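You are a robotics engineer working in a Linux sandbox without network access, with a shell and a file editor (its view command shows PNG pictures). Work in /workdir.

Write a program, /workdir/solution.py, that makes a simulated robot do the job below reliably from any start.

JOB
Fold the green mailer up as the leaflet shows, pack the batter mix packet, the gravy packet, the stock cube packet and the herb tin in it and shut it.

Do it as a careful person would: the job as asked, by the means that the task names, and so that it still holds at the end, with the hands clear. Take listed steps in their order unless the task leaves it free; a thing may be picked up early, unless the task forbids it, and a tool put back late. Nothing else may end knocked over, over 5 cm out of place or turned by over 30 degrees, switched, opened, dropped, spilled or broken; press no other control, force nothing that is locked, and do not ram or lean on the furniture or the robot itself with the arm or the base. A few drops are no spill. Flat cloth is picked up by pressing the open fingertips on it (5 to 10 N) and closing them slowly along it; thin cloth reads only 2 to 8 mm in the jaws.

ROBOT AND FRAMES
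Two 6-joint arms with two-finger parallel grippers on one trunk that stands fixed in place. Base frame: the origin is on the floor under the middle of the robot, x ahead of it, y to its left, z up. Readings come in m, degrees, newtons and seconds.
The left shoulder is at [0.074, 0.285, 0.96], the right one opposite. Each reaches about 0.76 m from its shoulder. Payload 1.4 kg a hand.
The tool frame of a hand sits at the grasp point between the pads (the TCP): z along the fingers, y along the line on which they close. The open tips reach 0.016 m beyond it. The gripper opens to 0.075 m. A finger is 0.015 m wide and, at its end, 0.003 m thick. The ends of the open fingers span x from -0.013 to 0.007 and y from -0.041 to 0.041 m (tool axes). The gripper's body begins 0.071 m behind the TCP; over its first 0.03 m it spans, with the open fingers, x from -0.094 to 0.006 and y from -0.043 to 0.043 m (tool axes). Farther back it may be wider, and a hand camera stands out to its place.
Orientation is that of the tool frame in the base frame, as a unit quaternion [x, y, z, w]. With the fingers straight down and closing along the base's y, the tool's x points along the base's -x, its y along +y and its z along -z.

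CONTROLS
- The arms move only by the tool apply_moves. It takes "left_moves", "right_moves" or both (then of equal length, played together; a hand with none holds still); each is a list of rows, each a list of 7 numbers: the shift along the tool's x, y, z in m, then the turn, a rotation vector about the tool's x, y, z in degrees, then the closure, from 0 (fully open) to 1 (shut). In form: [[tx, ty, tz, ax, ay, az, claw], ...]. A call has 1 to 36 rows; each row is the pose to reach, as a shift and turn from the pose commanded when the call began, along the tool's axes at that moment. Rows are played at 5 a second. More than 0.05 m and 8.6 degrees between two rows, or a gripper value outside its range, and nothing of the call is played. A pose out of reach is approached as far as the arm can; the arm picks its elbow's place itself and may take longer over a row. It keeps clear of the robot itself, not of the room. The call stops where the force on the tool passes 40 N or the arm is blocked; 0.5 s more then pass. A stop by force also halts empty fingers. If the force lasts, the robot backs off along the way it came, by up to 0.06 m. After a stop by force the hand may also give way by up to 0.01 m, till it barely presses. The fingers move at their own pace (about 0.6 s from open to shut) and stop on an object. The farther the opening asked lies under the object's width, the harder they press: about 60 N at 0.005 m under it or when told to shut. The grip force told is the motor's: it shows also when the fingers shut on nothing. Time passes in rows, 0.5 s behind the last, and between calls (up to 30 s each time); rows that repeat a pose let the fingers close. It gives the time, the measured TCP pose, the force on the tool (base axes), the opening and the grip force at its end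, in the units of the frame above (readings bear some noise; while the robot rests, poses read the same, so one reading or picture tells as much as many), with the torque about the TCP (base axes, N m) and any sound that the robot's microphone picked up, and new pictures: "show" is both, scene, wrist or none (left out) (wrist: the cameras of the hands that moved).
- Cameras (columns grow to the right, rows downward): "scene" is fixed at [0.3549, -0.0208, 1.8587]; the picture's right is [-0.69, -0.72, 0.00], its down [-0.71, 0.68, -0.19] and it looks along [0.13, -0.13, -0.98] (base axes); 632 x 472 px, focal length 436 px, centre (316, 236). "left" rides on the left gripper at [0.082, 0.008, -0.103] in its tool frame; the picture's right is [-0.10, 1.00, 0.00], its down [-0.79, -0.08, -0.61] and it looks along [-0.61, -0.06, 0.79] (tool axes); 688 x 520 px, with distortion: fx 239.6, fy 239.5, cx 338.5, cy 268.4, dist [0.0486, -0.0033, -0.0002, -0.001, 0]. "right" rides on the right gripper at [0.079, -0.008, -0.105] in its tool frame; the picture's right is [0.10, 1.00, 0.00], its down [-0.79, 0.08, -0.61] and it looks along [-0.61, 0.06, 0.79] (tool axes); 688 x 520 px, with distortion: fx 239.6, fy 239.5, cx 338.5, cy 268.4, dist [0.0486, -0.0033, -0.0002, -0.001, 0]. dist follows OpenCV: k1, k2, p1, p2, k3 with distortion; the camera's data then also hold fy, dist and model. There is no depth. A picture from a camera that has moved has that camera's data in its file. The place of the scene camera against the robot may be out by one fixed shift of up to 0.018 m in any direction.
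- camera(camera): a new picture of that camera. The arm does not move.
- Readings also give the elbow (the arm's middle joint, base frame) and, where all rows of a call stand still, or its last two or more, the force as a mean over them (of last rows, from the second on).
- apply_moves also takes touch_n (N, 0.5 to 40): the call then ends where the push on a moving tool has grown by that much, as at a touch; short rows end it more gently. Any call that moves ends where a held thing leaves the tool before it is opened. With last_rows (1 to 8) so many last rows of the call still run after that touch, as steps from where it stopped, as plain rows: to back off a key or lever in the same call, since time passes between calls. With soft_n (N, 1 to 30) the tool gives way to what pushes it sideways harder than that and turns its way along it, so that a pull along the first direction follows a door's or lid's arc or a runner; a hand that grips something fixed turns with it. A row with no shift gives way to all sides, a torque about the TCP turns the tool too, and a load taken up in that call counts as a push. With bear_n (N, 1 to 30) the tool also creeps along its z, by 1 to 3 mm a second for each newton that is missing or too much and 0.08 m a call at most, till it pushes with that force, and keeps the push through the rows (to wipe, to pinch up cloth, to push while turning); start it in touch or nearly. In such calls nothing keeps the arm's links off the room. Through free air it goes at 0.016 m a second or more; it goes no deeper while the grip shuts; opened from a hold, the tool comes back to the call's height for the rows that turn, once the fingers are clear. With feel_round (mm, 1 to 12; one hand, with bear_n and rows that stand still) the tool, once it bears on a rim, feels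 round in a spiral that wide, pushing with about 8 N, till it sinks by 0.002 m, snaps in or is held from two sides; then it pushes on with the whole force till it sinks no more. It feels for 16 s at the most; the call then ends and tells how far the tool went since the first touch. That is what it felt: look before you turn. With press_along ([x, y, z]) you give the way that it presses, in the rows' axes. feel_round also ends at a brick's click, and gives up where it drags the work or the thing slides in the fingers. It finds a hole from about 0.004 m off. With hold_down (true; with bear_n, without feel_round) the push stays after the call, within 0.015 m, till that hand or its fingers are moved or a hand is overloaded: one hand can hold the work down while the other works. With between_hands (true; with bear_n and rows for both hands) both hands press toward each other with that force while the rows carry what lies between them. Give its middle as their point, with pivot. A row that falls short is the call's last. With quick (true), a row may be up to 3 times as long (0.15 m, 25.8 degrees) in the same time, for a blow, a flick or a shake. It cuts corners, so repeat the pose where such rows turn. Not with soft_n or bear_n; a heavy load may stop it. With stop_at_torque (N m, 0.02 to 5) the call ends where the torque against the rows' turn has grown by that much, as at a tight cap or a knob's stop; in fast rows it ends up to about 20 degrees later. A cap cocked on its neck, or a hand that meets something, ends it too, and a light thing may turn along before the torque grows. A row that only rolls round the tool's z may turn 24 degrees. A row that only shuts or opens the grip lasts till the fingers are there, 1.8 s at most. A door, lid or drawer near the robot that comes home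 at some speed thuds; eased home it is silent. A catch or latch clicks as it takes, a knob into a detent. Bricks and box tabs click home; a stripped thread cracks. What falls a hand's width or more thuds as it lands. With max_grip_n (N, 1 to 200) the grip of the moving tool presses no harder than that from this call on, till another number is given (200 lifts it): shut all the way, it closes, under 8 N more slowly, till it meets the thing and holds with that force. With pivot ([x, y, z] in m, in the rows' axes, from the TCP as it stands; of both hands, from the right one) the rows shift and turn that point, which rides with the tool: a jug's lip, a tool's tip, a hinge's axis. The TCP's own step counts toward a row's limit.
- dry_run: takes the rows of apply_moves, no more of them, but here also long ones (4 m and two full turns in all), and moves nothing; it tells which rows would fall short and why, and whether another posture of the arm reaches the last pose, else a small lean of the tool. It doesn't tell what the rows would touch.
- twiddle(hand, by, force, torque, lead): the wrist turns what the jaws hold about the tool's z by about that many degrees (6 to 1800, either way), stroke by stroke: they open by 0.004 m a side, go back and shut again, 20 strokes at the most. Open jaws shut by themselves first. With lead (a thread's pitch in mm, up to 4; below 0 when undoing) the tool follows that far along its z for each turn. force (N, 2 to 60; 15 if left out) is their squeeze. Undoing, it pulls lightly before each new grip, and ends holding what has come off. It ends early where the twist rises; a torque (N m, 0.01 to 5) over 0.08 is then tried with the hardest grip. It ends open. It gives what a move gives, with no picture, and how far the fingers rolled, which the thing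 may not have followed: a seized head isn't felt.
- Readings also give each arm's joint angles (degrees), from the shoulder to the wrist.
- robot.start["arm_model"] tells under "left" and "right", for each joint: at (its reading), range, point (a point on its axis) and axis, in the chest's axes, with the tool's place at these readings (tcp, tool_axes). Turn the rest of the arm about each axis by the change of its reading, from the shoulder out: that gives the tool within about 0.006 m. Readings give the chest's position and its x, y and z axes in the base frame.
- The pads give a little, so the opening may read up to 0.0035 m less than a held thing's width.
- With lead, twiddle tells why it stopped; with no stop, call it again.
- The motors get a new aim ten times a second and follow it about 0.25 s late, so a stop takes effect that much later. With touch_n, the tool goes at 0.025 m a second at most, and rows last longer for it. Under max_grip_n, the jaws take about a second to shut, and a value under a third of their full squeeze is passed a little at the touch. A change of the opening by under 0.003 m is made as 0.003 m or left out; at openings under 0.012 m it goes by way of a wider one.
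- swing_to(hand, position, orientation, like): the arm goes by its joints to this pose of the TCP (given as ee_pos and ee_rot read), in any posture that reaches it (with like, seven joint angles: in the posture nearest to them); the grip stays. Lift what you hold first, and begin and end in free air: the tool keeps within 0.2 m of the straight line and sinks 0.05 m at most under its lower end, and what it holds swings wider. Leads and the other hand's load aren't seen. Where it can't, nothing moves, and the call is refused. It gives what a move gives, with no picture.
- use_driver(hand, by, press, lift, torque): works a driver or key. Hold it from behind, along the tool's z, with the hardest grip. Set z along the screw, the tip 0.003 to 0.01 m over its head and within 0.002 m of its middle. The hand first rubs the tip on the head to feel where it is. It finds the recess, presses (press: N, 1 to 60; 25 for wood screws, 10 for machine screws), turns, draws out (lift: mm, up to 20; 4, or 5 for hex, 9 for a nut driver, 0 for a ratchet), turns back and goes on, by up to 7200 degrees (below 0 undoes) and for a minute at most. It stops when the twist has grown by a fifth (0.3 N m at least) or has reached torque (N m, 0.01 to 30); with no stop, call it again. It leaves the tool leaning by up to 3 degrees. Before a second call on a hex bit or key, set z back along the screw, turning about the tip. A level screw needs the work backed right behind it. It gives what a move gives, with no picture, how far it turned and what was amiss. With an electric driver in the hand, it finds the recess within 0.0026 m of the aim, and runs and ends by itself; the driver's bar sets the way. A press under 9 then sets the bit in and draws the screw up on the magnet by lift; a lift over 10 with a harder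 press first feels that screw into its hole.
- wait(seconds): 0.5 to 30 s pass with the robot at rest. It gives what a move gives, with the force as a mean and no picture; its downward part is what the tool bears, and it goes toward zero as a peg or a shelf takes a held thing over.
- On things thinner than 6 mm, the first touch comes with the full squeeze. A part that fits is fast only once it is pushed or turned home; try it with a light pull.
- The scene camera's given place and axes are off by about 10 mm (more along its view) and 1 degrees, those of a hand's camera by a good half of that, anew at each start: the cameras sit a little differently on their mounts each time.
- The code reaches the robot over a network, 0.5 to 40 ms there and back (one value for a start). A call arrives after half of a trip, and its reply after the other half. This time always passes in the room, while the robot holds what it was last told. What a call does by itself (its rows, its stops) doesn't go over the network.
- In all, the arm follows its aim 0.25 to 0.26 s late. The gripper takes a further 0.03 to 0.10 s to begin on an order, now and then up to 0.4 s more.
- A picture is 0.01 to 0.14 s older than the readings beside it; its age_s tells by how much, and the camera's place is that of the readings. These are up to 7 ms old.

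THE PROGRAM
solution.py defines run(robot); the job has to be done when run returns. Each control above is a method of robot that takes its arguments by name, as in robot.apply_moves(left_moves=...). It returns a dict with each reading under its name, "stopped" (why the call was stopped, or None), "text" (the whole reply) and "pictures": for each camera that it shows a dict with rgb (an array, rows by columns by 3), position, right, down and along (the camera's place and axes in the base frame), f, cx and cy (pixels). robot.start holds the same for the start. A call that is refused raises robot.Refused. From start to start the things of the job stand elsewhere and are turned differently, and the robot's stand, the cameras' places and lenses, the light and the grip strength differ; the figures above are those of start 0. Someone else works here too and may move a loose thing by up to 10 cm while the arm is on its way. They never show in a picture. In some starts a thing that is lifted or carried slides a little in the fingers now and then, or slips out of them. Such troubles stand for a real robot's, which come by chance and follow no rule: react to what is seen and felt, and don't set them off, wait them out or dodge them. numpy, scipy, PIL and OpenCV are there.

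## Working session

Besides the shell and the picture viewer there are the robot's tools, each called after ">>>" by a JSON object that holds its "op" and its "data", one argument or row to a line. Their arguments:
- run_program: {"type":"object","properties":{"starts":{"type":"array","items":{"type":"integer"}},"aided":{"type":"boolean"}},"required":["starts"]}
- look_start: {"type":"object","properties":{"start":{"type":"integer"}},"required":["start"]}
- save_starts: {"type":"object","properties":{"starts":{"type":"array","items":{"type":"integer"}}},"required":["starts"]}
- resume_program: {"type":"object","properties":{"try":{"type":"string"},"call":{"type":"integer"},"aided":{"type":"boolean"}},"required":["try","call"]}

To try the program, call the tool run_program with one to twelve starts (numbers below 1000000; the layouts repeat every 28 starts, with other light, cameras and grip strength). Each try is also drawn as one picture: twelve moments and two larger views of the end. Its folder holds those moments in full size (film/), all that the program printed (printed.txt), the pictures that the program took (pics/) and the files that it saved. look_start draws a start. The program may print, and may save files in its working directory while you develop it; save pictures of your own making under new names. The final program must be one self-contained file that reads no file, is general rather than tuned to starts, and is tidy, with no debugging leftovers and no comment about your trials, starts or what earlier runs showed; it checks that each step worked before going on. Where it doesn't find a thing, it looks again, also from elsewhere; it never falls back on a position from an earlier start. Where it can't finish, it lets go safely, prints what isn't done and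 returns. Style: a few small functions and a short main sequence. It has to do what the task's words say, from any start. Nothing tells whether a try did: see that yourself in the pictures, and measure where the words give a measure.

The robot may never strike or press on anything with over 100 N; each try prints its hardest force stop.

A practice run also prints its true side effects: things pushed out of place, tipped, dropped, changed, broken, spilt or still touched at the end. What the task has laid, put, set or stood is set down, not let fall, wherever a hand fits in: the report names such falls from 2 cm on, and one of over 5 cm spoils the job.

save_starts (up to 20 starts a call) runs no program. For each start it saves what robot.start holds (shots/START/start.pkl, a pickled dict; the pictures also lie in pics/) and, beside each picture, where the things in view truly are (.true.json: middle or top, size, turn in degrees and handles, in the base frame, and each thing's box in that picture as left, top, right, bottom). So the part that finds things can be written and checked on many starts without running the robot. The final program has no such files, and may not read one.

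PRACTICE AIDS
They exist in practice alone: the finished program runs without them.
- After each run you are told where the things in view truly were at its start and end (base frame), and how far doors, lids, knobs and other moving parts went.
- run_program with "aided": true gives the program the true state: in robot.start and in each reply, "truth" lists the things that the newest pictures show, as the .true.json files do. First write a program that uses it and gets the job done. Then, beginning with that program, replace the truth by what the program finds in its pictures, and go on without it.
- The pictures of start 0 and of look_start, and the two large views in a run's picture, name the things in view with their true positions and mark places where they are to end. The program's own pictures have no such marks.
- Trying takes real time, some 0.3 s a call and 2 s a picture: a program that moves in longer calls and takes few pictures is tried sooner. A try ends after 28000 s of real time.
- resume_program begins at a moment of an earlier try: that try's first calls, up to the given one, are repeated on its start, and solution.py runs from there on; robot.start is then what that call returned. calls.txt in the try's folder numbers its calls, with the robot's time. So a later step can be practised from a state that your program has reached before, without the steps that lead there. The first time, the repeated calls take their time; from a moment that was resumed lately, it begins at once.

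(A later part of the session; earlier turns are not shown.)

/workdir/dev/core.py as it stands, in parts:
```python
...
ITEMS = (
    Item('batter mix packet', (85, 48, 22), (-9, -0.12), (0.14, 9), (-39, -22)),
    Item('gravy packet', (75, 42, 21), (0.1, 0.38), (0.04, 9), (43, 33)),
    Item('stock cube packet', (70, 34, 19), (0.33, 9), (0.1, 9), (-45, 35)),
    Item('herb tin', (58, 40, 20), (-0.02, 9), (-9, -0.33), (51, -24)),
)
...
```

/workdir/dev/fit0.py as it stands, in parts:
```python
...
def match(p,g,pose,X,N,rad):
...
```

```bash
cd /workdir; cat > dev/seg.sh <<'E'
# usage: seg.sh RUN_startS FROM TO [exclude regex]
awk -v a=$2 -v b=$3 '{if(match($0,/#[0-9]+/)){n=substr($0,RSTART+1,RLENGTH-1)+0}} n>=a&&n<=b' /workdir/runs/$1/log.txt | grep -vE "${4:-^$}" | sed -E 's/ real=[0-9]+//; s/ err\([^)]*\)//; s/ \(the readings.*//; s/; the commanded.*//' | if [ -z "$ITEMS" ]; then sed -E 's/ (batte|gravy|stock|herb )\([^)]*\)//g'; else cat; fi | cut -c1-170
E
bash dev/seg.sh 122_start68 175 365 'grip|press_on|LOOK [lr] '
```

```text
#181 swing l(-75 55 136) e(3 17 13) F(-3 10 8) g0 B=92 Lid=13 LW=29 IK!6
#182 swing l(-79 159 93) e(-2 -1 -5) F(1 -3 0) g1 B=62 Lid=3 IK!6
#184 withdraw<raise_back r(38 -10 82) e(-3 2 4) F(0 0 0) g46 M+(6 -9 3 t0) B=57 
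#198 swing l(-78 -4 77) e(0 3 -2) F(-2 2 0) g1 IK!3
#206 raise_back l(-41 16 34) e(-6 -3 5) F(-8 0 18) g1 B=147 LBe=-24 RBe=-24 
#208 raise_back l(-190 102 136) e(0 -2 -2) F(0 0 -1) g1 LBe=-15 LW=26 RBe=-15 
#215 LOOK slr 0.88 at(380 252 -89) B~88/150 LBe~-15/-15 RBe~-16/-15
== #215 STEP fold the ears in t=325
== #215 fold_flaps right 0 t=325
#226 fold_flap r(148 114 21) e(3 -5 -3) F(1 -3 0) g0 IK!1
#234 fold_flap r(71 43 22) e(3 0 -2) F(3 -2 0) g0 B=77 RBe=149 
#236 fold_flap r(119 29 20) e(5 5 -5) F(-1 2 -1) g0 RBe=86 
#237 fold_flap r(138 9 97) e(-4 3 3) F(-1 2 0) g0 
#241 fold_flap r(143 -126 24) e(0 0 0) F(2 0 0) g0 
#249 fold_flap r(69 -39 28) e(0 4 1) F(3 -1 0) g0 M+(-1 3 1 t0) LFe=-20 RFe=156 
#251 fold_flap r(115 -27 22) e(2 -3 -5) F(-2 2 -1) g0 RFe=103 
#252 fold_flap r(136 -21 100) e(-5 3 0) F(-2 1 0) g0 RFe=90 
#260 LOOK slr 0.86 at(386 253 -88) RFe~89/90 RBe~87/85
== #260 fold_flaps left 0 t=389
#270 fold_flap l(-145 122 21) e(0 -2 -3) F(1 0 1) g0 
#278 fold_flap l(-73 54 37) e(-5 7 8) F(0 -1 1) g0 B=71 Lid=1 LBe=155 
#280 fold_flap l(-116 34 31) e(-3 4 -1) F(1 -1 1) g0 LBe=90 
#281 fold_flap l(-135 5 99) e(-1 3 -2) F(1 0 0) g0 
#285 fold_flap l(-146 -120 25) e(-1 0 0) F(0 0 0) g0 
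#293 fold_flap l(-67 -38 27) e(1 4 0) F(-1 2 -1) g0 LFe=154 
#295 fold_flap l(-112 -25 27) e(2 0 -1) F(2 -2 0) g0 LFe=97 
#296 fold_flap l(-122 -21 103) e(1 3 -4) F(0 0 0) g0 LFe=89 
#304 LOOK slr 0.90 at(389 252 -88) LFe~88/89 LBe~89/89
== #304 STEP fold the side walls t=443
== #304 fold_side right 0 t=443
== #304 crease_side right 0 t=443
#314 crease_side r(263 -33 10) e(1 2 0) F(1 -2 1) g0 
#317 tip_up l(-43 -59 87) e(0 -5 2) F(0 -1 -1) g2 M+(-1 -5 0 t21) 
#319 crease_side r(224 -34 7) e(2 1 -1) F(3 -1 1) g0 M+(-2 -2 0 t21) 
#320 crease_side r(219 -33 25) e(-1 2 0) F(1 0 -1) g0 l(-45 -82 40) e(-2 -6 -2) F(0 1 11) g2 M+(2 -3 1 t0) RO=13 RT=7 RI=7 
#327 crease_side r(134 -7 109) e(1 3 2) F(3 -2 2) g30 RO=81 
#328 crease_side r(250 -29 127) e(0 1 -3) F(0 -1 0) g0 RO=40 RT=1 RI=1 
#331 LOOK sr 0.70 at(386 255 -88) RO~43/40
== #331 set_back right 0 t=484
#334 set_back r(134 121 98) e(4 -2 -3) F(0 0 0) g0 IK!2
#339 set_back r(136 83 107) e(6 2 -5) F(4 2 -1) g0 M+(-1 2 1 t2) F=92 
#340 set_back r(201 101 133) e(1 8 1) F(-1 2 0) g0 F=90 B=80 
#343 LOOK sr 0.72 at(387 254 -86) B~80/80
== #343 set_back right 1 t=498
#346 set_back r(130 104 106) e(0 -3 -2) F(2 -4 0) g0 
#350 set_back r(136 78 106) e(6 1 -7) F(2 2 -2) g0 F=92 
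#351 set_back r(202 100 130) e(1 7 -2) F(-1 4 1) g0 F=90 
#354 LOOK sr 0.73 at(389 255 -86) B~80/79
== #354 set_back right 2 t=511
#357 set_back r(130 107 104) e(0 -1 -4) F(2 -3 0) g0 IK!1
#361 set_back r(135 75 107) e(5 1 -6) F(3 2 -1) g0 M+(-1 1 0 t3) F=92 
#362 set_back r(201 95 131) e(1 2 -1) F(-1 4 1) g0 F=89 B=78 
#365 LOOK sr 0.76 at(389 255 -86) B~78/78
== #365 set_back right 3 t=525
```

```bash
cd /workdir; bash dev/seg.sh 122_start66 155 280 'grip|press_on|LOOK [lr] '; bash dev/seg.sh 122_start72 140 177 'press_on';  bash dev/seg.sh 122_start74 125 150 'press_on'; bash dev/seg.sh 122_start74 299 358 'grip|press_on'
```

```text
#155 swing l(-78 -2 77) e(0 4 -1) F(0 3 1) g0 Lid=6 
#163 raise_back l(-45 17 37) e(-10 -2 8) F(-11 -1 23) g0 B=150 Lid=2 LBe=-31 RBe=-31 
#165 raise_back l(-190 102 134) e(0 -2 -4) F(0 0 -1) g0 LW=22 
#168 travel<stand_back l(-170 -8 169) e(0 2 -1) F(-1 1 1) g0 LFe=-28 
#172 LOOK slr 0.82 at(368 206 -88) B~92/158 Lid~0/-8 LBe~-31/-31 RBe~-32/-31
== #172 STEP fold the ears in t=255
== #172 fold_flaps right 0 t=255
#173 travel<approach l(-81 -72 116) e(-1 1 0) F(-1 1 0) g38 Lid=-0 
#182 fold_flap r(140 125 24) e(0 -2 0) F(2 -4 1) g0 
#196 fold_flap r(70 41 24) e(1 0 0) F(2 -2 0) g0 B=81 RBe=144 
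#198 fold_flap r(120 29 18) e(6 6 -6) F(0 1 0) g0 RBe=83 
#199 fold_flap r(139 9 95) e(-3 5 2) F(-1 2 1) g0 
#203 fold_flap r(142 -129 24) e(0 0 0) F(1 -1 1) g0 
#211 fold_flap r(68 -41 27) e(0 1 0) F(2 0 1) g0 M+(-1 3 1 t0) RFe=158 
#213 fold_flap r(117 -26 23) e(3 -2 -4) F(-2 2 -1) g0 RFe=99 
#214 fold_flap r(142 -24 97) e(0 0 -3) F(0 0 0) g0 RFe=92 
#222 LOOK slr 0.91 at(373 206 -87) RFe~-1/92 RBe~85/83
== #222 fold_flaps right 1 t=323
#232 fold_flap r(152 -110 24) e(3 -3 -2) F(1 -1 0) g0 
#240 fold_flap r(70 -44 25) e(3 0 -1) F(2 -1 2) g0 RFe=158 
#242 fold_flap r(116 -25 23) e(2 -1 -3) F(-2 1 -1) g0 RFe=99 
#243 fold_flap r(140 -22 96) e(-1 1 -3) F(-1 1 0) g0 RFe=94 
#251 LOOK slr 0.84 at(375 206 -88) RFe~-3/94
== #251 fold_flaps right 2 t=364
#261 fold_flap r(150 -108 25) e(1 0 0) F(2 -1 0) g0 
#269 fold_flap r(68 -46 26) e(2 1 0) F(2 0 1) g0 RFe=160 
#271 fold_flap r(116 -26 24) e(3 -2 -3) F(-2 2 -1) g0 RFe=98 
#272 fold_flap r(142 -24 95) e(1 0 -4) F(0 0 -1) g0 RFe=95 
#280 LOOK slr 0.88 at(377 205 -88) RFe~-3/95
== #280 fold_flaps right 3 t=405
#140 LOOK r 0.92 d(-2 -3 -3)
#148 LOOK l 0.95 d(-1 -1 0)
#149 lift_lid l(-167 169 16) e(-2 -1 -6) F(0 -1 1) g75 
#152 lift_lid l(-161 175 3) e(-1 0 -1) F(1 -3 2) g75 
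#155 lift_lid l(-110 212 2) e(-2 0 -2) F(0 -3 1) g75 LW=28 
#159 lift_lid l(-106 125 141) e(-1 -1 5) F(-5 4 -2) g75 B=63 Lid=9 LW=34 
#161 lift_lid l(-187 183 48) e(-2 1 -4) F(1 -2 0) g75 B=28 Lid=0 LW=22 
#164 LOOK sl 0.90 at(384 178 -90) B~28/28
#166 LOOK l 0.89 d(-1 -2 -1)
   !#167 stopped stopped in row 3 (left hand): the force on the tool passed its limit at 56 N
#167 raise_back l(-159 169 3) e(0 0 0) F(2 -1 0) g0 
#172 withdraw<let_go r(60 -42 83) e(-2 -1 -5) F(-2 1 1) g72 M+(-2 -11 -3 t0) 
#177 LOOK slr 0.86 at(373 180 -93)
== #177 raise_back 1 t=274
#127 lift_lid l(-108 211 2) e(0 -1 -2) F(0 -3 1) g75 LW=30 
#131 lift_lid l(-112 126 136) e(-7 1 1) F(-7 6 -1) g75 B=60 Lid=10 LW=39 IK!4
#133 lift_lid l(-191 186 47) e(-6 3 -6) F(1 -2 0) g75 B=26 Lid=0 LW=22 IK!4
#136 LOOK sl 0.86 at(383 222 -93) B~25/26
#138 LOOK l 0.79 d(-2 -1 -5)
   !#140 stopped stopped in row 3 (left hand): the force on the tool passed its limit at 40 N
#140 raise_back l(-127 176 4) e(0 0 0) F(1 -2 0) g0 IK!6
#142 withdraw<let_go l(-186 153 58) e(-4 2 -1) F(-2 3 -1) g0 IK!3
#145 withdraw<let_go r(60 -38 82) e(-2 1 -3) F(-3 2 1) g73 M+(-1 -10 -2 t0) 
#150 LOOK slr 0.84 at(372 225 -95)
== #150 raise_back 1 t=233
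#299 LOOK slr 0.80 at(370 220 -93) LFe~89/90 LBe~90/91 RFe~86/77
== #299 STEP fold the side walls t=424
== #299 fold_side right 0 t=424
== #299 crease_side right 0 t=424
#301 LOOK l 0.91 d(-2 0 -1)
#307 LOOK r 0.93 d(2 0 2)
#309 crease_side r(264 -35 9) e(2 0 -2) F(1 -1 2) g0 
#312 tip_up l(-43 -52 83) e(-1 -2 -1) F(-1 -1 0) g2 M+(-1 3 1 t20) 
#314 crease_side r(223 -37 7) e(1 -2 -1) F(2 -1 2) g0 M+(0 -1 0 t20) 
#315 crease_side r(225 -40 23) e(5 -5 -2) F(1 0 -2) g0 l(-43 -76 37) e(-2 -5 -4) F(2 0 14) g2 M+(2 -7 1 t0) RO=10 RT=7 RI=7 
#322 crease_side r(132 -8 108) e(-2 2 0) F(1 -1 -1) g30 RFe=79 RO=4 RT=25 RI=-1 
#323 crease_side r(253 -28 127) e(3 2 -3) F(-1 0 -1) g0 
#326 LOOK sr 0.73 at(366 221 -92) RO~13/4
== #326 crease_side right 1 t=465
#328 LOOK r 0.86 d(-1 -2 1)
#330 crease_side r(264 -35 10) e(2 0 0) F(1 -1 1) g0 
#333 tip_up l(-47 -42 85) e(-2 -3 -1) F(0 -2 0) g2 M+(-4 7 -1 t21) 
#335 crease_side r(218 -37 8) e(0 -2 0) F(1 -1 1) g0 M+(0 0 0 t21) 
#336 crease_side r(220 -37 26) e(1 -2 1) F(0 1 -2) g0 l(-47 -69 37) e(-2 -5 -4) F(1 0 14) g2 M+(5 -8 0 t0) 
#343 crease_side r(130 -6 110) e(-3 4 3) F(2 0 1) g31 RT=28 
#344 crease_side r(252 -27 127) e(2 3 -3) F(0 -1 -1) g0 
#347 LOOK sr 0.70 at(365 220 -93) RO~14/5
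== #347 set_back right 0 t=493
#349 LOOK r 0.88 d(0 0 2)
#350 set_back r(136 107 95) e(6 -7 -10) F(3 -2 0) g0 
#354 set_back r(136 81 106) e(6 -1 -7) F(0 2 -2) g0 F=92 
#355 set_back r(203 99 127) e(3 5 -5) F(-1 2 1) g0 F=89 B=82 
#358 LOOK sr 0.73 at(366 220 -92) B~81/82
== #358 set_back right 1 t=506
```

```bash
cd /workdir; wc -l src/*.py; cat src/a_base.py src/b_model.py
```

```text
  182 src/a_base.py
  125 src/b_model.py
  329 src/c_track.py
  316 src/d_rig.py
  603 src/e_fold.py
  220 src/f_pack.py
   27 src/g_main.py
 1802 total
"""Fold the green mailer, pack the three packets and the herb tin in it, and shut it.

A model of the mailer's panels is fitted to the pictures. The fit tells where the mailer
lies, how far each crease is folded, and how far the arms are off their readings. Each
step is planned from that fit, checked with new pictures, and repeated if it fell short.

Lengths are in mm, angles in degrees and forces in N. In the mailer's frame the origin
lies on the table under the middle of its floor, x points to its right wall and y to its lid.
"""
import re
from collections import Counter, namedtuple

import cv2
import numpy as np
from scipy.ndimage import map_coordinates
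from scipy.optimize import least_squares
from scipy.spatial.distance import cdist
from scipy.spatial.transform import Rotation

TABLE = 740.0
SIDE = {'left': -1, 'right': 1}
OTHER = {'left': 'right', 'right': 'left'}


class Unfinished(Exception):
    """A step that can't be done."""


class Stopped(Exception):
    """A hand met something that it didn't expect."""


# ---------------------------------------------------------------- geometry

def vec(*values):
    return np.array(values, float)


def unit(v):
    return v / (np.linalg.norm(v, axis=-1, keepdims=True) + 1e-12)


def cos(angle):
    return np.cos(np.radians(angle))


def sin(angle):
    return np.sin(np.radians(angle))


def atan(y, x):
    return np.degrees(np.arctan2(y, x))


def heading(angle):
    return vec(cos(angle), sin(angle), 0)


def turn(rotation_vector):
    return cv2.Rodrigues(np.radians(np.array(rotation_vector, float)))[0]


def turn_between(a, b):
    """The rotation vector, in a's axes, that takes orientation a to b."""
    return np.degrees(cv2.Rodrigues(a.T @ b)[0].ravel())


def rx(angle):
    return turn([angle, 0, 0])


def rz(angle):
    return turn([0, 0, angle])


def blend(a, b, share):
    return a @ turn(share * turn_between(a, b))


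def box_distance(points, low, high):
    return np.linalg.norm(points - np.clip(points, low, high), axis=-1)


UP, LEVEL = vec(0, 0, 1), vec(1, 1, 0)
FINGERS_DOWN = np.diag([-1.0, 1, -1])


def lean(roll, toward=0, tilt=0):
    """Fingers down, their sloping side facing `roll`, their tips swung `toward` a heading."""
    return turn(np.cross(heading(toward), UP) * tilt) @ rz(roll) @ FINGERS_DOWN


# ---------------------------------------------------------------- the arms' build

JOINT_LOW = vec(-148, -88, 2, -88, 2, -118)
JOINT_HIGH = vec(173, 118, 175, 88, 178, 118)
JOINT_ZERO = vec(0, 0, 90, 90, 90, 0)
JOINT_POINTS = vec((60, 0, 919.1), (80, 0, 960), (80, 0, 1224), (325, 0, 1284), (325, 0, 1210), (325, 0, 1174.7))
JOINT_STIFFNESS = vec(80, 80, 80, 10, 10, 10) * 1000 * np.pi / 180    # N mm a degree
FINGERTIP = vec(-3, 0, 16)
FULL_GAP = 75.0
TRUNK = vec((-70, -430, 830), (170, 430, 890))

Posture = namedtuple('Posture', 'tcp rot points axes')


def posture(hand, joints):
    """The tool's pose and the joints' axes in the base frame."""
    s = -SIDE[hand]
    shoulder = vec(0, 300 * s, 0)
    rest_axes = vec((0, 0, -s), (0, 1, 0), (0, 1, 0), (0, 1, 0), (s, 0, 0), (0, 0, s))
    rot, shift, points, axes = np.eye(3), shoulder, [], []
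    for point, axis, angle in zip(JOINT_POINTS, rest_axes, joints - JOINT_ZERO):
        points.append(rot @ point + shift)
        axes.append(rot @ axis)
        rot = rot @ turn(axis * angle)
        shift = points[-1] - rot @ point
    return Posture(rot @ vec(281, 0, 1043.7) + shift, rot @ FINGERS_DOWN, np.array(points), np.array(axes))


def joints_for(hand, tcp, rot):
    """The joint angles of a tool pose. Those of a pose out of reach lie outside their range."""
    s = -SIDE[hand]
    wrist = tcp + rot @ vec(-44, 0, -166.3) - vec(60, 300 * s, 960)
    azimuth = atan(wrist[1], wrist[0])
    m = rz(-azimuth) @ rot @ FINGERS_DOWN
    pitch, swing, roll = atan(m[0, 2], m[2, 2]), atan(-m[1, 2], np.hypot(m[1, 0], m[1, 1])), atan(m[1, 0], m[1, 1])
    out, up = np.hypot(*wrist[:2]) - 20 + 74 * sin(pitch), wrist[2] + 74 * cos(pitch)
    upper, fore = 264, np.hypot(245, 60)
    elbow = np.degrees(np.arccos(np.clip((out ** 2 + up ** 2 - upper ** 2 - fore ** 2) / (2 * upper * fore), -1, 1)))
    lift = atan(out, up) - atan(fore * sin(elbow), upper + fore * cos(elbow))
    bend = elbow + atan(60, 245) if elbow > 0 else upper + fore - np.hypot(out, up)
    return vec(-s * azimuth, lift, bend, pitch - lift - bend + 180, 90 + s * swing, s * roll)


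def joint_room(joints):
    """How far the nearest joint is from its limit; a stretched elbow counts as one."""
    return min((joints - JOINT_LOW).min(), (JOINT_HIGH - joints).min(), joints[2] - 25)


def nearest_joints(hand, place, rot, point, errors):
    """Joint readings that bring a point of the tool to a place, giving up some lean if need be."""
    true = joints_for(hand, place - rot @ point, rot)
    error = errors(true - errors(true))
    if joint_room(true - error) >= 3:
        return true - error

    def miss(joints):
        pose = posture(hand, joints + error)
        return np.r_[pose.tcp + pose.rot @ point - place, 0.3 * turn_between(pose.rot, rot)]

    low, high = JOINT_LOW + vec(3, 3, 26, 3, 3, 3), JOINT_HIGH - 3
    return least_squares(miss, np.clip(true - error, low + 1, high - 1), bounds=(low, high), max_nfev=30).x


def weight_torques(hand, joints):
    """What the arm's own weight loads each joint with, in N m."""
    pose = posture(hand, joints)
    p = pose.points
    links = ((1.2, (p[1] + p[2]) / 2), (1.0, (p[2] + p[3]) / 2), (0.45, p[4]), (0.4, p[5]),
             (0.6, pose.tcp + pose.rot @ vec(-40, 0, -110)))
    levers = np.cross(pose.axes, UP)
    torques = np.zeros(6)
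    for carried_by, (mass, middle) in enumerate(links, 2):
        torques[:carried_by] += mass * 9.81e-3 * np.sum((middle - p) * levers, axis=1)[:carried_by]
    return torques


def arm_balls(hand, joints, gap):
    """Middles and radii of balls that fill the arm. The last three are its camera and bracket."""
    pose = posture(hand, joints)
    p = pose.points
    limbs = [*np.linspace(p[1], p[2], 6), *np.linspace(p[2], p[3], 6)[1:], p[4] + 30 * -SIDE[hand] * pose.axes[4]]
    tool = [(-44, 0, z, 38) for z in (-165, -135)]
    tool += [(x, y, -90, 26) for x in (-72, -44, -16) for y in (-28, 28)]
    for s in (-1, 1):
        tool += [(x, s * (gap / 2 + y), z, r) for x, y, z, r in
                 ((-3, 1, 11, 6), (-6, 1, 0, 9), (-11, 1, -14, 13), (-10, 4, -34, 16), (-28, 4, -36, 16),
                  (-12, 8, -58, 18), (-44, 8, -60, 18))]
    tool = np.array(tool + [(25, 0, -112, 16), (52, 0, -118, 16), (86, 0, -112, 28)])
    middles = np.r_[limbs, pose.tcp + tool[:, :3] @ pose.rot.T]
    return middles, np.r_[np.full(len(limbs), 46), tool[:, 3]]


# ---------------------------------------------------------------- the mailer's build

CARD = 3.0
Panel = namedtuple('Panel', 'parent hinge outward outline')


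def make_panels():
    """The flat blank, with each panel after the one that it hangs on."""
    def whole(half):
        return half + [(-x, y) for x, y in half[::-1]]

    ear = [(105, 69), (162, 69), (166, 73), (166, 113.5), (141, 126), (105, 128.5)]
    wing = [(96.5, 133), (112, 139), (125, 149), (140, 167), (152.3, 188), (152.3, 234), (96.5, 254)]
    panels = {
        'floor': Panel(None, (0, 0), 0, whole([(108, -66.5), (108, 66.5)])),
        'front': Panel('floor', (0, -66.5), -90,
                       whole([(0, -120.5), (7.4, -123.6), (10.5, -131), (105, -131), (105, -66.5)])),
        'back': Panel('floor', (0, 66.5), 90, whole([(105, 66.5), (105, 131)])),
        'lid': Panel('back', (0, 131), 90, whole([(96.5, 131), (96.5, 260.7)])),
        'tuck': Panel('lid', (0, 260.7), 90, whole([(92, 260.7), (92, 299), (89, 309), (82, 316), (72, 319)])),
    }
    for hand, s in SIDE.items():
        for name, parent, hinge, outline in (
                ('front ear', 'front', 105, [(x, -y) for x, y in ear[::-1]]),
                ('back ear', 'back', 105, ear),
                ('wing', 'lid', 96.5, wing),
                ('outer', 'floor', 108, [(108, -67.3), (173.3, -67.3), (173.3, 67.3), (108, 67.3)]),
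                ('top', hand + ' outer', 173.3, [(173.3, -63), (180, -63), (180, 63), (173.3, 63)]),
                ('inner', hand + ' top', 180, [(180, -63), (243, -60), (243, 60), (180, 63)])):
            panels[f'{hand} {name}'] = Panel(parent, (s * hinge, 0), 90 - 90 * s,
                                             [(s * x, y) for x, y in outline[::s]])
    return panels


PANELS = make_panels()
CREASES = list(PANELS)[1:]
PANEL_BOXES = np.array([[(*bound(panel.outline, axis=0), 0) for panel in PANELS.values()] for bound in (np.min, np.max)])
MAP_ORIGIN, MAP_SCALE = vec(260, 140), 2


def side_folded(hand, outer, top, inner):
    return {hand + ' outer': outer, hand + ' top': top, hand + ' inner': inner}


def hangs_on(name, crease):
    return name is not None and (name == crease or hangs_on(PANELS[name].parent, crease))


def make_panel_map():
    """The flat blank as a picture of panel numbers, with -1 where there is no card."""
    picture = np.full((470 * MAP_SCALE, 520 * MAP_SCALE), -1, np.int16)
    for number, panel in enumerate(PANELS.values()):
        cv2.fillPoly(picture, [np.int32(np.round((panel.outline + MAP_ORIGIN) * MAP_SCALE))], number)
    return picture


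PANEL_MAP = make_panel_map()
MOVED_BY = np.array([[hangs_on(name, crease) for crease in CREASES] for name in PANELS])


def panel_at(flat):
    """The numbers of the panels at points of the flat blank."""
    cell = np.clip((flat[..., :2] + MAP_ORIGIN) * MAP_SCALE + 0.5, 0, vec(*PANEL_MAP.shape[::-1]) - 1).astype(int)
    return PANEL_MAP[cell[..., 1], cell[..., 0]]


Rim = namedtuple('Rim', 'panel flat outward cut')


def make_rim(spacing=6):
    """Points along the panels' outlines; `cut` marks those on an open cut edge."""
    rows = []
    for number, panel in enumerate(PANELS.values()):
        corners = np.c_[panel.outline, np.zeros(len(panel.outline))]
        for a, b in zip(corners, np.roll(corners, -1, axis=0)):
            count = int(np.linalg.norm(b - a) / spacing)
            rows += [(number, a + (b - a) * (k + 0.5) / count, np.cross(unit(b - a), UP)) for k in range(count)]
    panel, flat, outward = map(np.array, zip(*rows))
    tab = (abs(flat[:, 0]) > 242) & (abs(abs(flat[:, 1]) - 35) < 14)
    return Rim(*(part[~tab] for part in (panel, flat, outward, panel_at(flat + outward) < 0)))


RIM = make_rim()


class Shape:
    """The mailer with its creases at given angles: for each panel, flat points map to rot @ point + shift."""

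    def __init__(self, angles, origin=vec(0, 0, 0), yaw=0.0):
        placed = {'floor': (rz(yaw), origin + UP * CARD / 2)}
        self.hinges = []
        for name in CREASES:
            panel = PANELS[name]
            rot, shift = placed[panel.parent]
            hinge, axis = vec(*panel.hinge, 0), heading(panel.outward - 90)
            folded = rot @ turn(axis * angles.get(name, 0))
            placed[name] = (folded, shift + (rot - folded) @ hinge)
            self.hinges.append((rot @ hinge + shift, rot @ axis))
        self.placed = placed
        self.rots, self.shifts = map(np.array, zip(*placed.values()))

    def point(self, name, x, y, inward=0.0):
        """A point of the flat blank, `inward` off the middle of the card toward its inner face."""
        rot, shift = self.placed[name]
        return rot @ vec(x, y, inward) + shift

    def inward(self, name):
        return self.placed[name][0][:, 2]

    def outlines(self):
        return [np.array([self.point(name, *corner) for corner in panel.outline]) for name, panel in PANELS.items()]

    def distance(self, points):
        flat = (points - self.shifts[:, None]) @ self.rots
        return box_distance(flat, *PANEL_BOXES[:, :, None]).min(axis=0)

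    def first_hit(self, eye, targets):
        """Where the rays from the eye meet card, as a share of the way to their targets."""
        start = np.einsum('pij,pi->pj', self.rots, eye - self.shifts)[:, None]
        rays = (targets - eye) @ self.rots
        share = -start[..., 2] / (rays[..., 2] + 1e-9)
        on_card = panel_at(start + share[..., None] * rays) == np.arange(len(PANELS))[:, None]
        return np.where(on_card & (share > 0), share, np.inf).min(axis=0)
```

```bash
cd /workdir; cat src/c_track.py
```

```text
# ---------------------------------------------------------------- pictures

Lens = namedtuple('Lens', 'eye axes')
Edges = namedtuple('Edges', 'panel points across open')


def greenness(rgb):
    """Above 0.06 on the mailer's faces; below it on wood, on grey things and on the card's cut edges."""
    red, green, blue = cv2.split(cv2.GaussianBlur(rgb.astype(np.float32), (0, 0), 0.7))
    return (green - np.maximum(red, 0.88 * blue)) / (green + red + 20)


def twists(points, axes):
    """The motions (shift of the base frame's origin, turn) made by a degree about each axis."""
    return np.radians(np.c_[np.cross(points, axes), axes])


def pose_twists(place, axes):
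    return np.r_[np.c_[axes.T, np.zeros((3, 3))], twists(np.tile(place, (3, 1)), axes.T)]


def read_pose(reply, hand):
    return vec(*reply[hand + '_ee_pos']) * 1000, Rotation.from_quat(reply[hand + '_ee_rot']).as_matrix()


def read_joints(reply, hand):
    return joints_for(hand, *read_pose(reply, hand))


class View:
    """A picture with the readings that go with it."""

    def __init__(self, camera, picture, reply):
        self.camera, self.rgb = camera, picture['rgb']
        self.green = greenness(self.rgb)
        self.focal = vec(picture['f'], picture.get('fy', picture['f']))
        self.centre = vec(picture['cx'], picture['cy'])
        self.distortion = vec(*picture.get('dist', np.zeros(5)))
        axes = Rotation.from_matrix(vec(picture['right'], picture['down'], picture['along']).T).as_matrix()
        self.given = Lens(vec(*picture['position']) * 1000, axes)
        self.joints = {hand: read_joints(reply, hand) for hand in SIDE}
        self.gaps = {hand: reply[hand + '_finger_gap'] * 1000 for hand in SIDE}

    def pixels(self, lens, points):
        local = (points - lens.eye) @ lens.axes
        flat = local[..., :2] / np.maximum(local[..., 2:], 1)
        k1, k2, p1, p2, _ = self.distortion
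        square = np.minimum(np.sum(flat ** 2, axis=-1, keepdims=True), 6)
        bent = flat * (1 + k1 * square + k2 * square ** 2 + 2 * np.clip(flat, -3, 3) @ [[p2], [p1]]) + square * [p2, p1]
        return bent * self.focal + self.centre

    def shows(self, lens, balls, points):
        """Which of the points lie in the picture, and not behind an arm."""
        pixels, sight = self.pixels(lens, points), unit(points - lens.eye)
        middles, radii = balls
        along = np.clip(sight @ (middles - lens.eye).T, 0, np.linalg.norm(points - lens.eye, axis=1)[:, None])
        clear = np.linalg.norm(lens.eye + along[..., None] * sight[:, None] - middles, axis=2) > radii
        inside = (pixels > 4) & (pixels < vec(*self.green.shape[::-1]) - 4)
        return inside.all(axis=1) & clear.all(axis=1) & (sight @ lens.axes[:, 2] > 0.3)

    def green_at(self, pixels):
        return map_coordinates(self.green, [pixels[..., 1], pixels[..., 0]], order=1, mode='nearest')

    def green_within(self, lens, outlines):
        """For each of several sets of outlines, by how many pixels the green within them outweighs the wood."""
        evidence = cv2.resize(np.float32(self.green > 0.07) - (self.green < -0.04), None, None, 0.25, 0.25, cv2.INTER_AREA)
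        scores = []
        for polygons in zip(*(np.int32(np.clip(self.pixels(lens, outline), -9999, 9999) / 4) for outline in outlines)):
            covered = np.zeros_like(evidence)
            for polygon in polygons:
                cv2.fillConvexPoly(covered, polygon, 1)
            scores.append(np.vdot(covered, evidence))
        return 16 * vec(*scores)

    def edges(self, lens, shape, balls, chosen=slice(None)):
        """The points of the rim at which green should end in this picture.

        `across` is a step of about a pixel off the card; `open` marks those with no card behind.
        """
        panel, flat, outward, cut = (part[chosen] for part in RIM)
        rots = shape.rots[panel]
        points = np.einsum('nij,nj->ni', rots, flat) + shape.shifts[panel]
        outward, normal = np.einsum('nij,nj->ni', rots, outward), rots[:, :, 2]
        normal = normal * np.sign(np.sum(normal * (lens.eye - points), axis=1, keepdims=True))
        points = points + normal * CARD / 2
        reach = np.linalg.norm(points - lens.eye, axis=1)
        sight = (points - lens.eye) / reach[:, None]
        across = unit(np.cross(sight, np.cross(normal, outward)))
        across *= np.sign(np.sum(across * outward, axis=1, keepdims=True))
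        pixel = reach / self.focal[0]
        cut_width = -CARD * np.sum(across * normal, axis=1) / pixel
        across *= pixel[:, None]
        is_open = np.isinf(shape.first_hit(lens.eye, points + across * (3 + 4 / pixel[:, None])))
        seen = self.shows(lens, balls, points) & (is_open | (cut & (cut_width > 1.2)))
        seen &= (1 - shape.first_hit(lens.eye, points)) * reach < 1
        seen &= np.isfinite(shape.first_hit(lens.eye, points - across * (2 + 1 / pixel[:, None])))
        points = points + ~cut[:, None] * outward * CARD / 2
        return Edges(panel[seen], points[seen], across[seen], is_open[seen])

    def edge_strength(self, lens, edges, radius):
        """Steps across each edge, and how plainly green ends at each of them."""
        start = self.pixels(lens, edges.points)
        step = self.pixels(lens, edges.points + edges.across) - start
        steps = np.arange(-radius - 6, radius + 6.01, 0.5)
        line = start[:, None] + steps[:, None] * step[:, None]
        aside = step[:, None, ::-1] * [1.5, -1.5]
        green = sum(self.green_at(line + k * aside) for k in (-1, 0, 1)) / 3
        at = np.arange(12, len(steps) - 12)
        plain = (green[:, at - 5] > 0.06) & (np.minimum(green[:, at + 2], green[:, at + 4]) < 0.07)
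        plain &= ~edges.open[:, None] | (green[:, at + 11] < 0.06)
        return steps[at], np.where(plain, np.maximum(green[:, at - 2] - green[:, at + 2], 0), 0)


# ---------------------------------------------------------------- fitting the model to pictures

ARM_DOUBTS = {
    'offset': vec(1.2, 3, 3, 3.5, 1.5, 1.5),            # of each joint's reading
    'sag': vec(1e-3, 0.12, 0.12, 0.5, 0.5, 0.5),        # degrees for each N m of the arm's weight
    'local': vec(0.15, 0.2, 0.2, 0.3, 0.3, 0.3),        # what holds only near the posture last seen
    'mount': vec(2.5, 2.5, 2.5, 0.5, 0.5, 0.5),         # of the hand's camera, in the tool's axes
}
LOCAL_RANGE = 60.0
GOOD_FIT = 0.55


def likely_folds(crease):
    if crease == 'lid':
        return [{'lid': lid, 'tuck': tuck} for lid in range(-10, 91, 4) for tuck in (50, 70, 90)]
    if 'outer' not in crease:
        return [{crease: angle} for angle in range(-50, 120, 4)]
    curls = [(outer, *curl) for outer in range(0, 70, 4) for curl in ((0, 0), (55, 3), (55, 50))] + [(90, 80, 99)]
    return [side_folded(crease.split()[0], *angles) for angles in curls]


class Tracker:
    """A Kalman filter over the mailer's place and creases and the errors of the cameras and arms."""

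    def __init__(self):
        doubts = {'place': vec(30, 30, 10), 'scene': vec(14, 14, 20, 1, 1, 1)}
        doubts.update({name: vec(0.3) for name in CREASES})
        doubts.update({f'{hand} {name}': doubt for hand in SIDE for name, doubt in ARM_DOUBTS.items()})
        ends = np.cumsum([len(doubt) for doubt in doubts.values()])
        self.part = {name: slice(end - len(doubt), end) for (name, doubt), end in zip(doubts.items(), ends)}
        self.state = np.zeros(ends[-1])
        self.cover = np.diag(np.concatenate(list(doubts.values())) ** 2)
        self.seen_at, self.locked = {hand: np.zeros(6) for hand in SIDE}, set()

    def __getitem__(self, name):
        return self.state[self.part[name]]

    def assume(self, name, value, doubt):
        part = self.part[name]
        self.state[part] = value
        self.cover[part, :] = self.cover[:, part] = 0
        self.loosen(name, doubt)

    def lock(self, angles):
        self.locked.update(angles)
        for crease, angle in angles.items():
            self.assume(crease, angle, 0.2)

    def loosen(self, name, doubt):
        part = self.part[name]
        self.cover[part, part] += np.diag(np.atleast_1d(doubt) ** 2)

    def doubt(self, name):
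        return np.sqrt(np.diag(self.cover)[self.part[name]])

    def angles(self):
        return {name: self[name][0] for name in CREASES}

    def frame(self):
        x, y, yaw = self['place']
        return vec(x, y, TABLE), yaw

    def shape(self, changes=()):
        return Shape({**self.angles(), **dict(changes)}, *self.frame())

    def nearness(self, hand, joints):
        return np.exp(-np.linalg.norm(joints - self.seen_at[hand]) / LOCAL_RANGE)

    def joint_errors(self, hand, joints):
        return (self[hand + ' offset'] + self[hand + ' sag'] * weight_torques(hand, joints)
                + self[hand + ' local'] * self.nearness(hand, joints))

    def lens(self, view):
        """The camera's true pose, and how it moves with each number of the state."""
        motions = np.zeros((len(self.state), 6))
        hand = view.camera
        if hand == 'scene':
            error = self['scene']
            lens = Lens(view.given.eye + view.given.axes @ error[:3], view.given.axes @ turn(error[3:]))
            motions[self.part['scene']] = pose_twists(*lens)
            return lens, motions
        joints, error = view.joints[hand], self[hand + ' mount']
        read, true = posture(hand, joints), posture(hand, joints + self.joint_errors(hand, joints))
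        lens = Lens(true.tcp + true.rot @ (read.rot.T @ (view.given.eye - read.tcp) + error[:3]),
                    true.rot @ turn(error[3:]) @ read.rot.T @ view.given.axes)
        by_joint = twists(true.points, true.axes)
        motions[self.part[hand + ' offset']] = motions[self.part[hand + ' local']] = by_joint
        motions[self.part[hand + ' sag']] = by_joint * weight_torques(hand, joints)[:, None]
        motions[self.part[hand + ' mount']] = pose_twists(lens.eye, true.rot)
        return lens, motions

    def balls(self, view):
        """What the arms hide from this camera."""
        middles, radii = [], []
        for hand, joints in view.joints.items():
            balls = arm_balls(hand, joints + self.joint_errors(hand, joints), view.gaps[hand])
            keep = slice(-3 if hand == view.camera else None)
            middles.append(balls[0][keep])
            radii.append(balls[1][keep] + (1 if hand == view.camera else 6))
        return np.concatenate(middles), np.concatenate(radii)

    def take_in(self, view):
        """Forget as much of an arm's local error as it has moved since its last picture."""
        hand = view.camera
        if hand in SIDE:
            kept = 0.9 * self.nearness(hand, view.joints[hand])
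            part = self.part[hand + ' local']
            self.state[part] *= kept
            self.cover[part, :] *= kept
            self.cover[:, part] *= kept
            self.loosen(hand + ' local', ARM_DOUBTS['local'] * np.sqrt(1 - kept ** 2))
            self.seen_at[hand] = view.joints[hand]

    def measure(self, view, shape, widest):
        """For each edge that was found: how far off it is, how that changes with the state, and its noise."""
        lens, camera_motions = self.lens(view)
        edges = view.edges(lens, shape, self.balls(view))
        pixel = np.linalg.norm(edges.across, axis=1)
        pull = edges.across / pixel[:, None] ** 2
        wrench = np.c_[pull, np.cross(edges.points, pull)]
        slopes = -wrench @ camera_motions.T
        slopes[:, self.part['place']] = wrench @ pose_twists(self.frame()[0], np.eye(3))[[0, 1, 5]].T
        creases = slice(self.part[CREASES[0]].start, self.part[CREASES[-1]].stop)
        slopes[:, creases] = wrench @ twists(*map(np.array, zip(*shape.hinges))).T * MOVED_BY[edges.panel]
        noise = np.hypot(0.4, 0.7 / pixel)
        radius = np.minimum(3 * np.sqrt(np.sum(slopes @ self.cover * slopes, axis=1)), widest) + 2.5 * noise
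        steps, strength = view.edge_strength(lens, edges, int(radius.max(initial=1)) + 2)
        nearby = np.clip(1 - (steps / radius[:, None]) ** 2, 0, 1)
        best = np.argmax((np.minimum(strength, 0.06) + 0.1 * strength) * nearby, axis=1)
        peak = strength ** 2 * (abs(steps - steps[best, None]) <= 2)
        found = (strength * (nearby > 0)).max(axis=1, initial=0) > 0.035
        off = peak @ steps / (peak.sum(axis=1) + 1e-12)
        return off[found], slopes[found], noise[found], len(found)

    def refine(self, views):
        """Fit the state to the views. Gives how many edges then agree, and how many should."""
        prior, information = self.state.copy(), np.linalg.inv(self.cover)
        for widest in (45, 45, 32, 22, 14, 9, 5, 3, 1.5, 1):
            shape = self.shape()
            *parts, expected = zip(*(self.measure(view, shape, widest) for view in views))
            off, slopes, noise = map(np.concatenate, parts)
            change = np.zeros(len(prior))
            for spread in (widest, widest / 3, widest / 6):
                rest = off - slopes @ change
                scale = np.hypot(noise, spread / 2)
                weights = 1 / (8 * scale ** 2 * (1 + (rest / (1.5 * scale)) ** 2))
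                total = information + slopes.T * weights @ slopes
                change = np.linalg.solve(total, slopes.T * weights @ off + information @ (prior - self.state))
            self.state = self.state + change
        self.cover = np.linalg.inv(total)
        return int(np.sum(abs(off - slopes @ change) < 2 * noise + 0.5)), sum(expected)

    def agreement(self, views, crease, folds):
        """Score each way to fold what hangs on a crease: by the green it covers, and by edges that only it explains."""
        chosen = MOVED_BY[RIM.panel, CREASES.index(crease)]
        shapes = [*map(self.shape, folds)]
        scores, outlines = np.zeros(len(folds)), [*map(np.array, zip(*(shape.outlines() for shape in shapes)))]
        for view in views:
            lens, balls = self.lens(view)[0], self.balls(view)
            pixel = np.linalg.norm(self.frame()[0] - lens.eye) / view.focal[0]
            scores += view.green_within(lens, outlines) * (pixel / 20) ** 2
            others = np.concatenate([view.edges(lens, shape, balls, ~chosen).points for shape in shapes[::len(shapes) // 3]])
            for k, shape in enumerate(shapes):
                edges = view.edges(lens, shape, balls, chosen)
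                steps, strength = view.edge_strength(lens, edges, 7)
                slack = 1.2 + 2.5 / np.linalg.norm(edges.across, axis=1, keepdims=True)
                hits = np.minimum(strength / 0.05, 1) * np.clip(1.5 - abs(steps) / slack, 0, 1)
                its_own = np.all(cdist(view.pixels(lens, edges.points), view.pixels(lens, others)) > 1.5 * slack, axis=1)
                scores[k] += np.sum(hits.max(axis=1, initial=0)[its_own] - 0.4)
        return scores

    def locate(self, views, reach, turned_by):
        """Try the mailer all round its last place, and take the pose that covers the most green and the least wood."""
        outlines = Shape(self.angles()).outlines()
        for steps in (np.linspace(-1, 1, 15), np.linspace(-0.15, 0.15, 11)):
            origin, yaw = self.frame()
            spots, yaws = origin + reach * vec(*((x, y, 0) for x in steps for y in steps)), yaw + turned_by * steps
            scores = [sum(view.green_within(self.lens(view)[0], [spots[:, None] + outline @ rz(-yaw) for outline in outlines])
                          / np.sqrt(np.sum(view.green > 0.07) + 16) for view in views) for yaw in yaws]
            row, column = divmod(np.argmax(scores), len(spots))
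            self.assume('place', [*spots[column, :2], yaws[row]], vec(20, 20, 5))

    def settle(self, views, unsure):
        """Refine, and do so again where another angle of an unsure crease suits the pictures better."""
        state, cover = self.state.copy(), self.cover.copy()
        agreeing, expected = self.refine(views)
        for crease in unsure:
            folds = [{}, *likely_folds(crease)]
            scores = self.agreement(views, crease, folds)
            best = folds[np.argmax(scores)]
            if scores.max() > scores[0] + 3 and any(abs(angle - self[name]) > 5 for name, angle in best.items()):
                for name, angle in best.items():
                    state[self.part[name]] = angle
                self.state, self.cover = state.copy(), cover.copy()
                agreeing, expected = self.refine(views)
        return (agreeing + 10) / (expected + 10)

    def update(self, views, unsure, touched):
        """Take in new pictures. Tells whether the model fits them."""
        self.loosen('place', vec(12, 12, 5) if touched else vec(0.5, 0.5, 0.2))
        for crease in set(CREASES) - self.locked:
            self.loosen(crease, 8 if crease in unsure else 3 if touched and abs(self[crease][0]) > 5 else 0.5)
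        for view in views:
            self.take_in(view)
        before = self.state.copy(), self.cover.copy()
        fits = [(self.settle(views, unsure), self.state, self.cover)]
        if fits[0][0] < GOOD_FIT:
            self.state, self.cover = before
            if views[0].camera != 'scene':
                return False
            self.locate(views, 170, 60)
            fits.append((self.settle(views, unsure), self.state, self.cover))
        share, self.state, self.cover = max(fits, key=lambda fit: fit[0])
        return share > GOOD_FIT / 2
```

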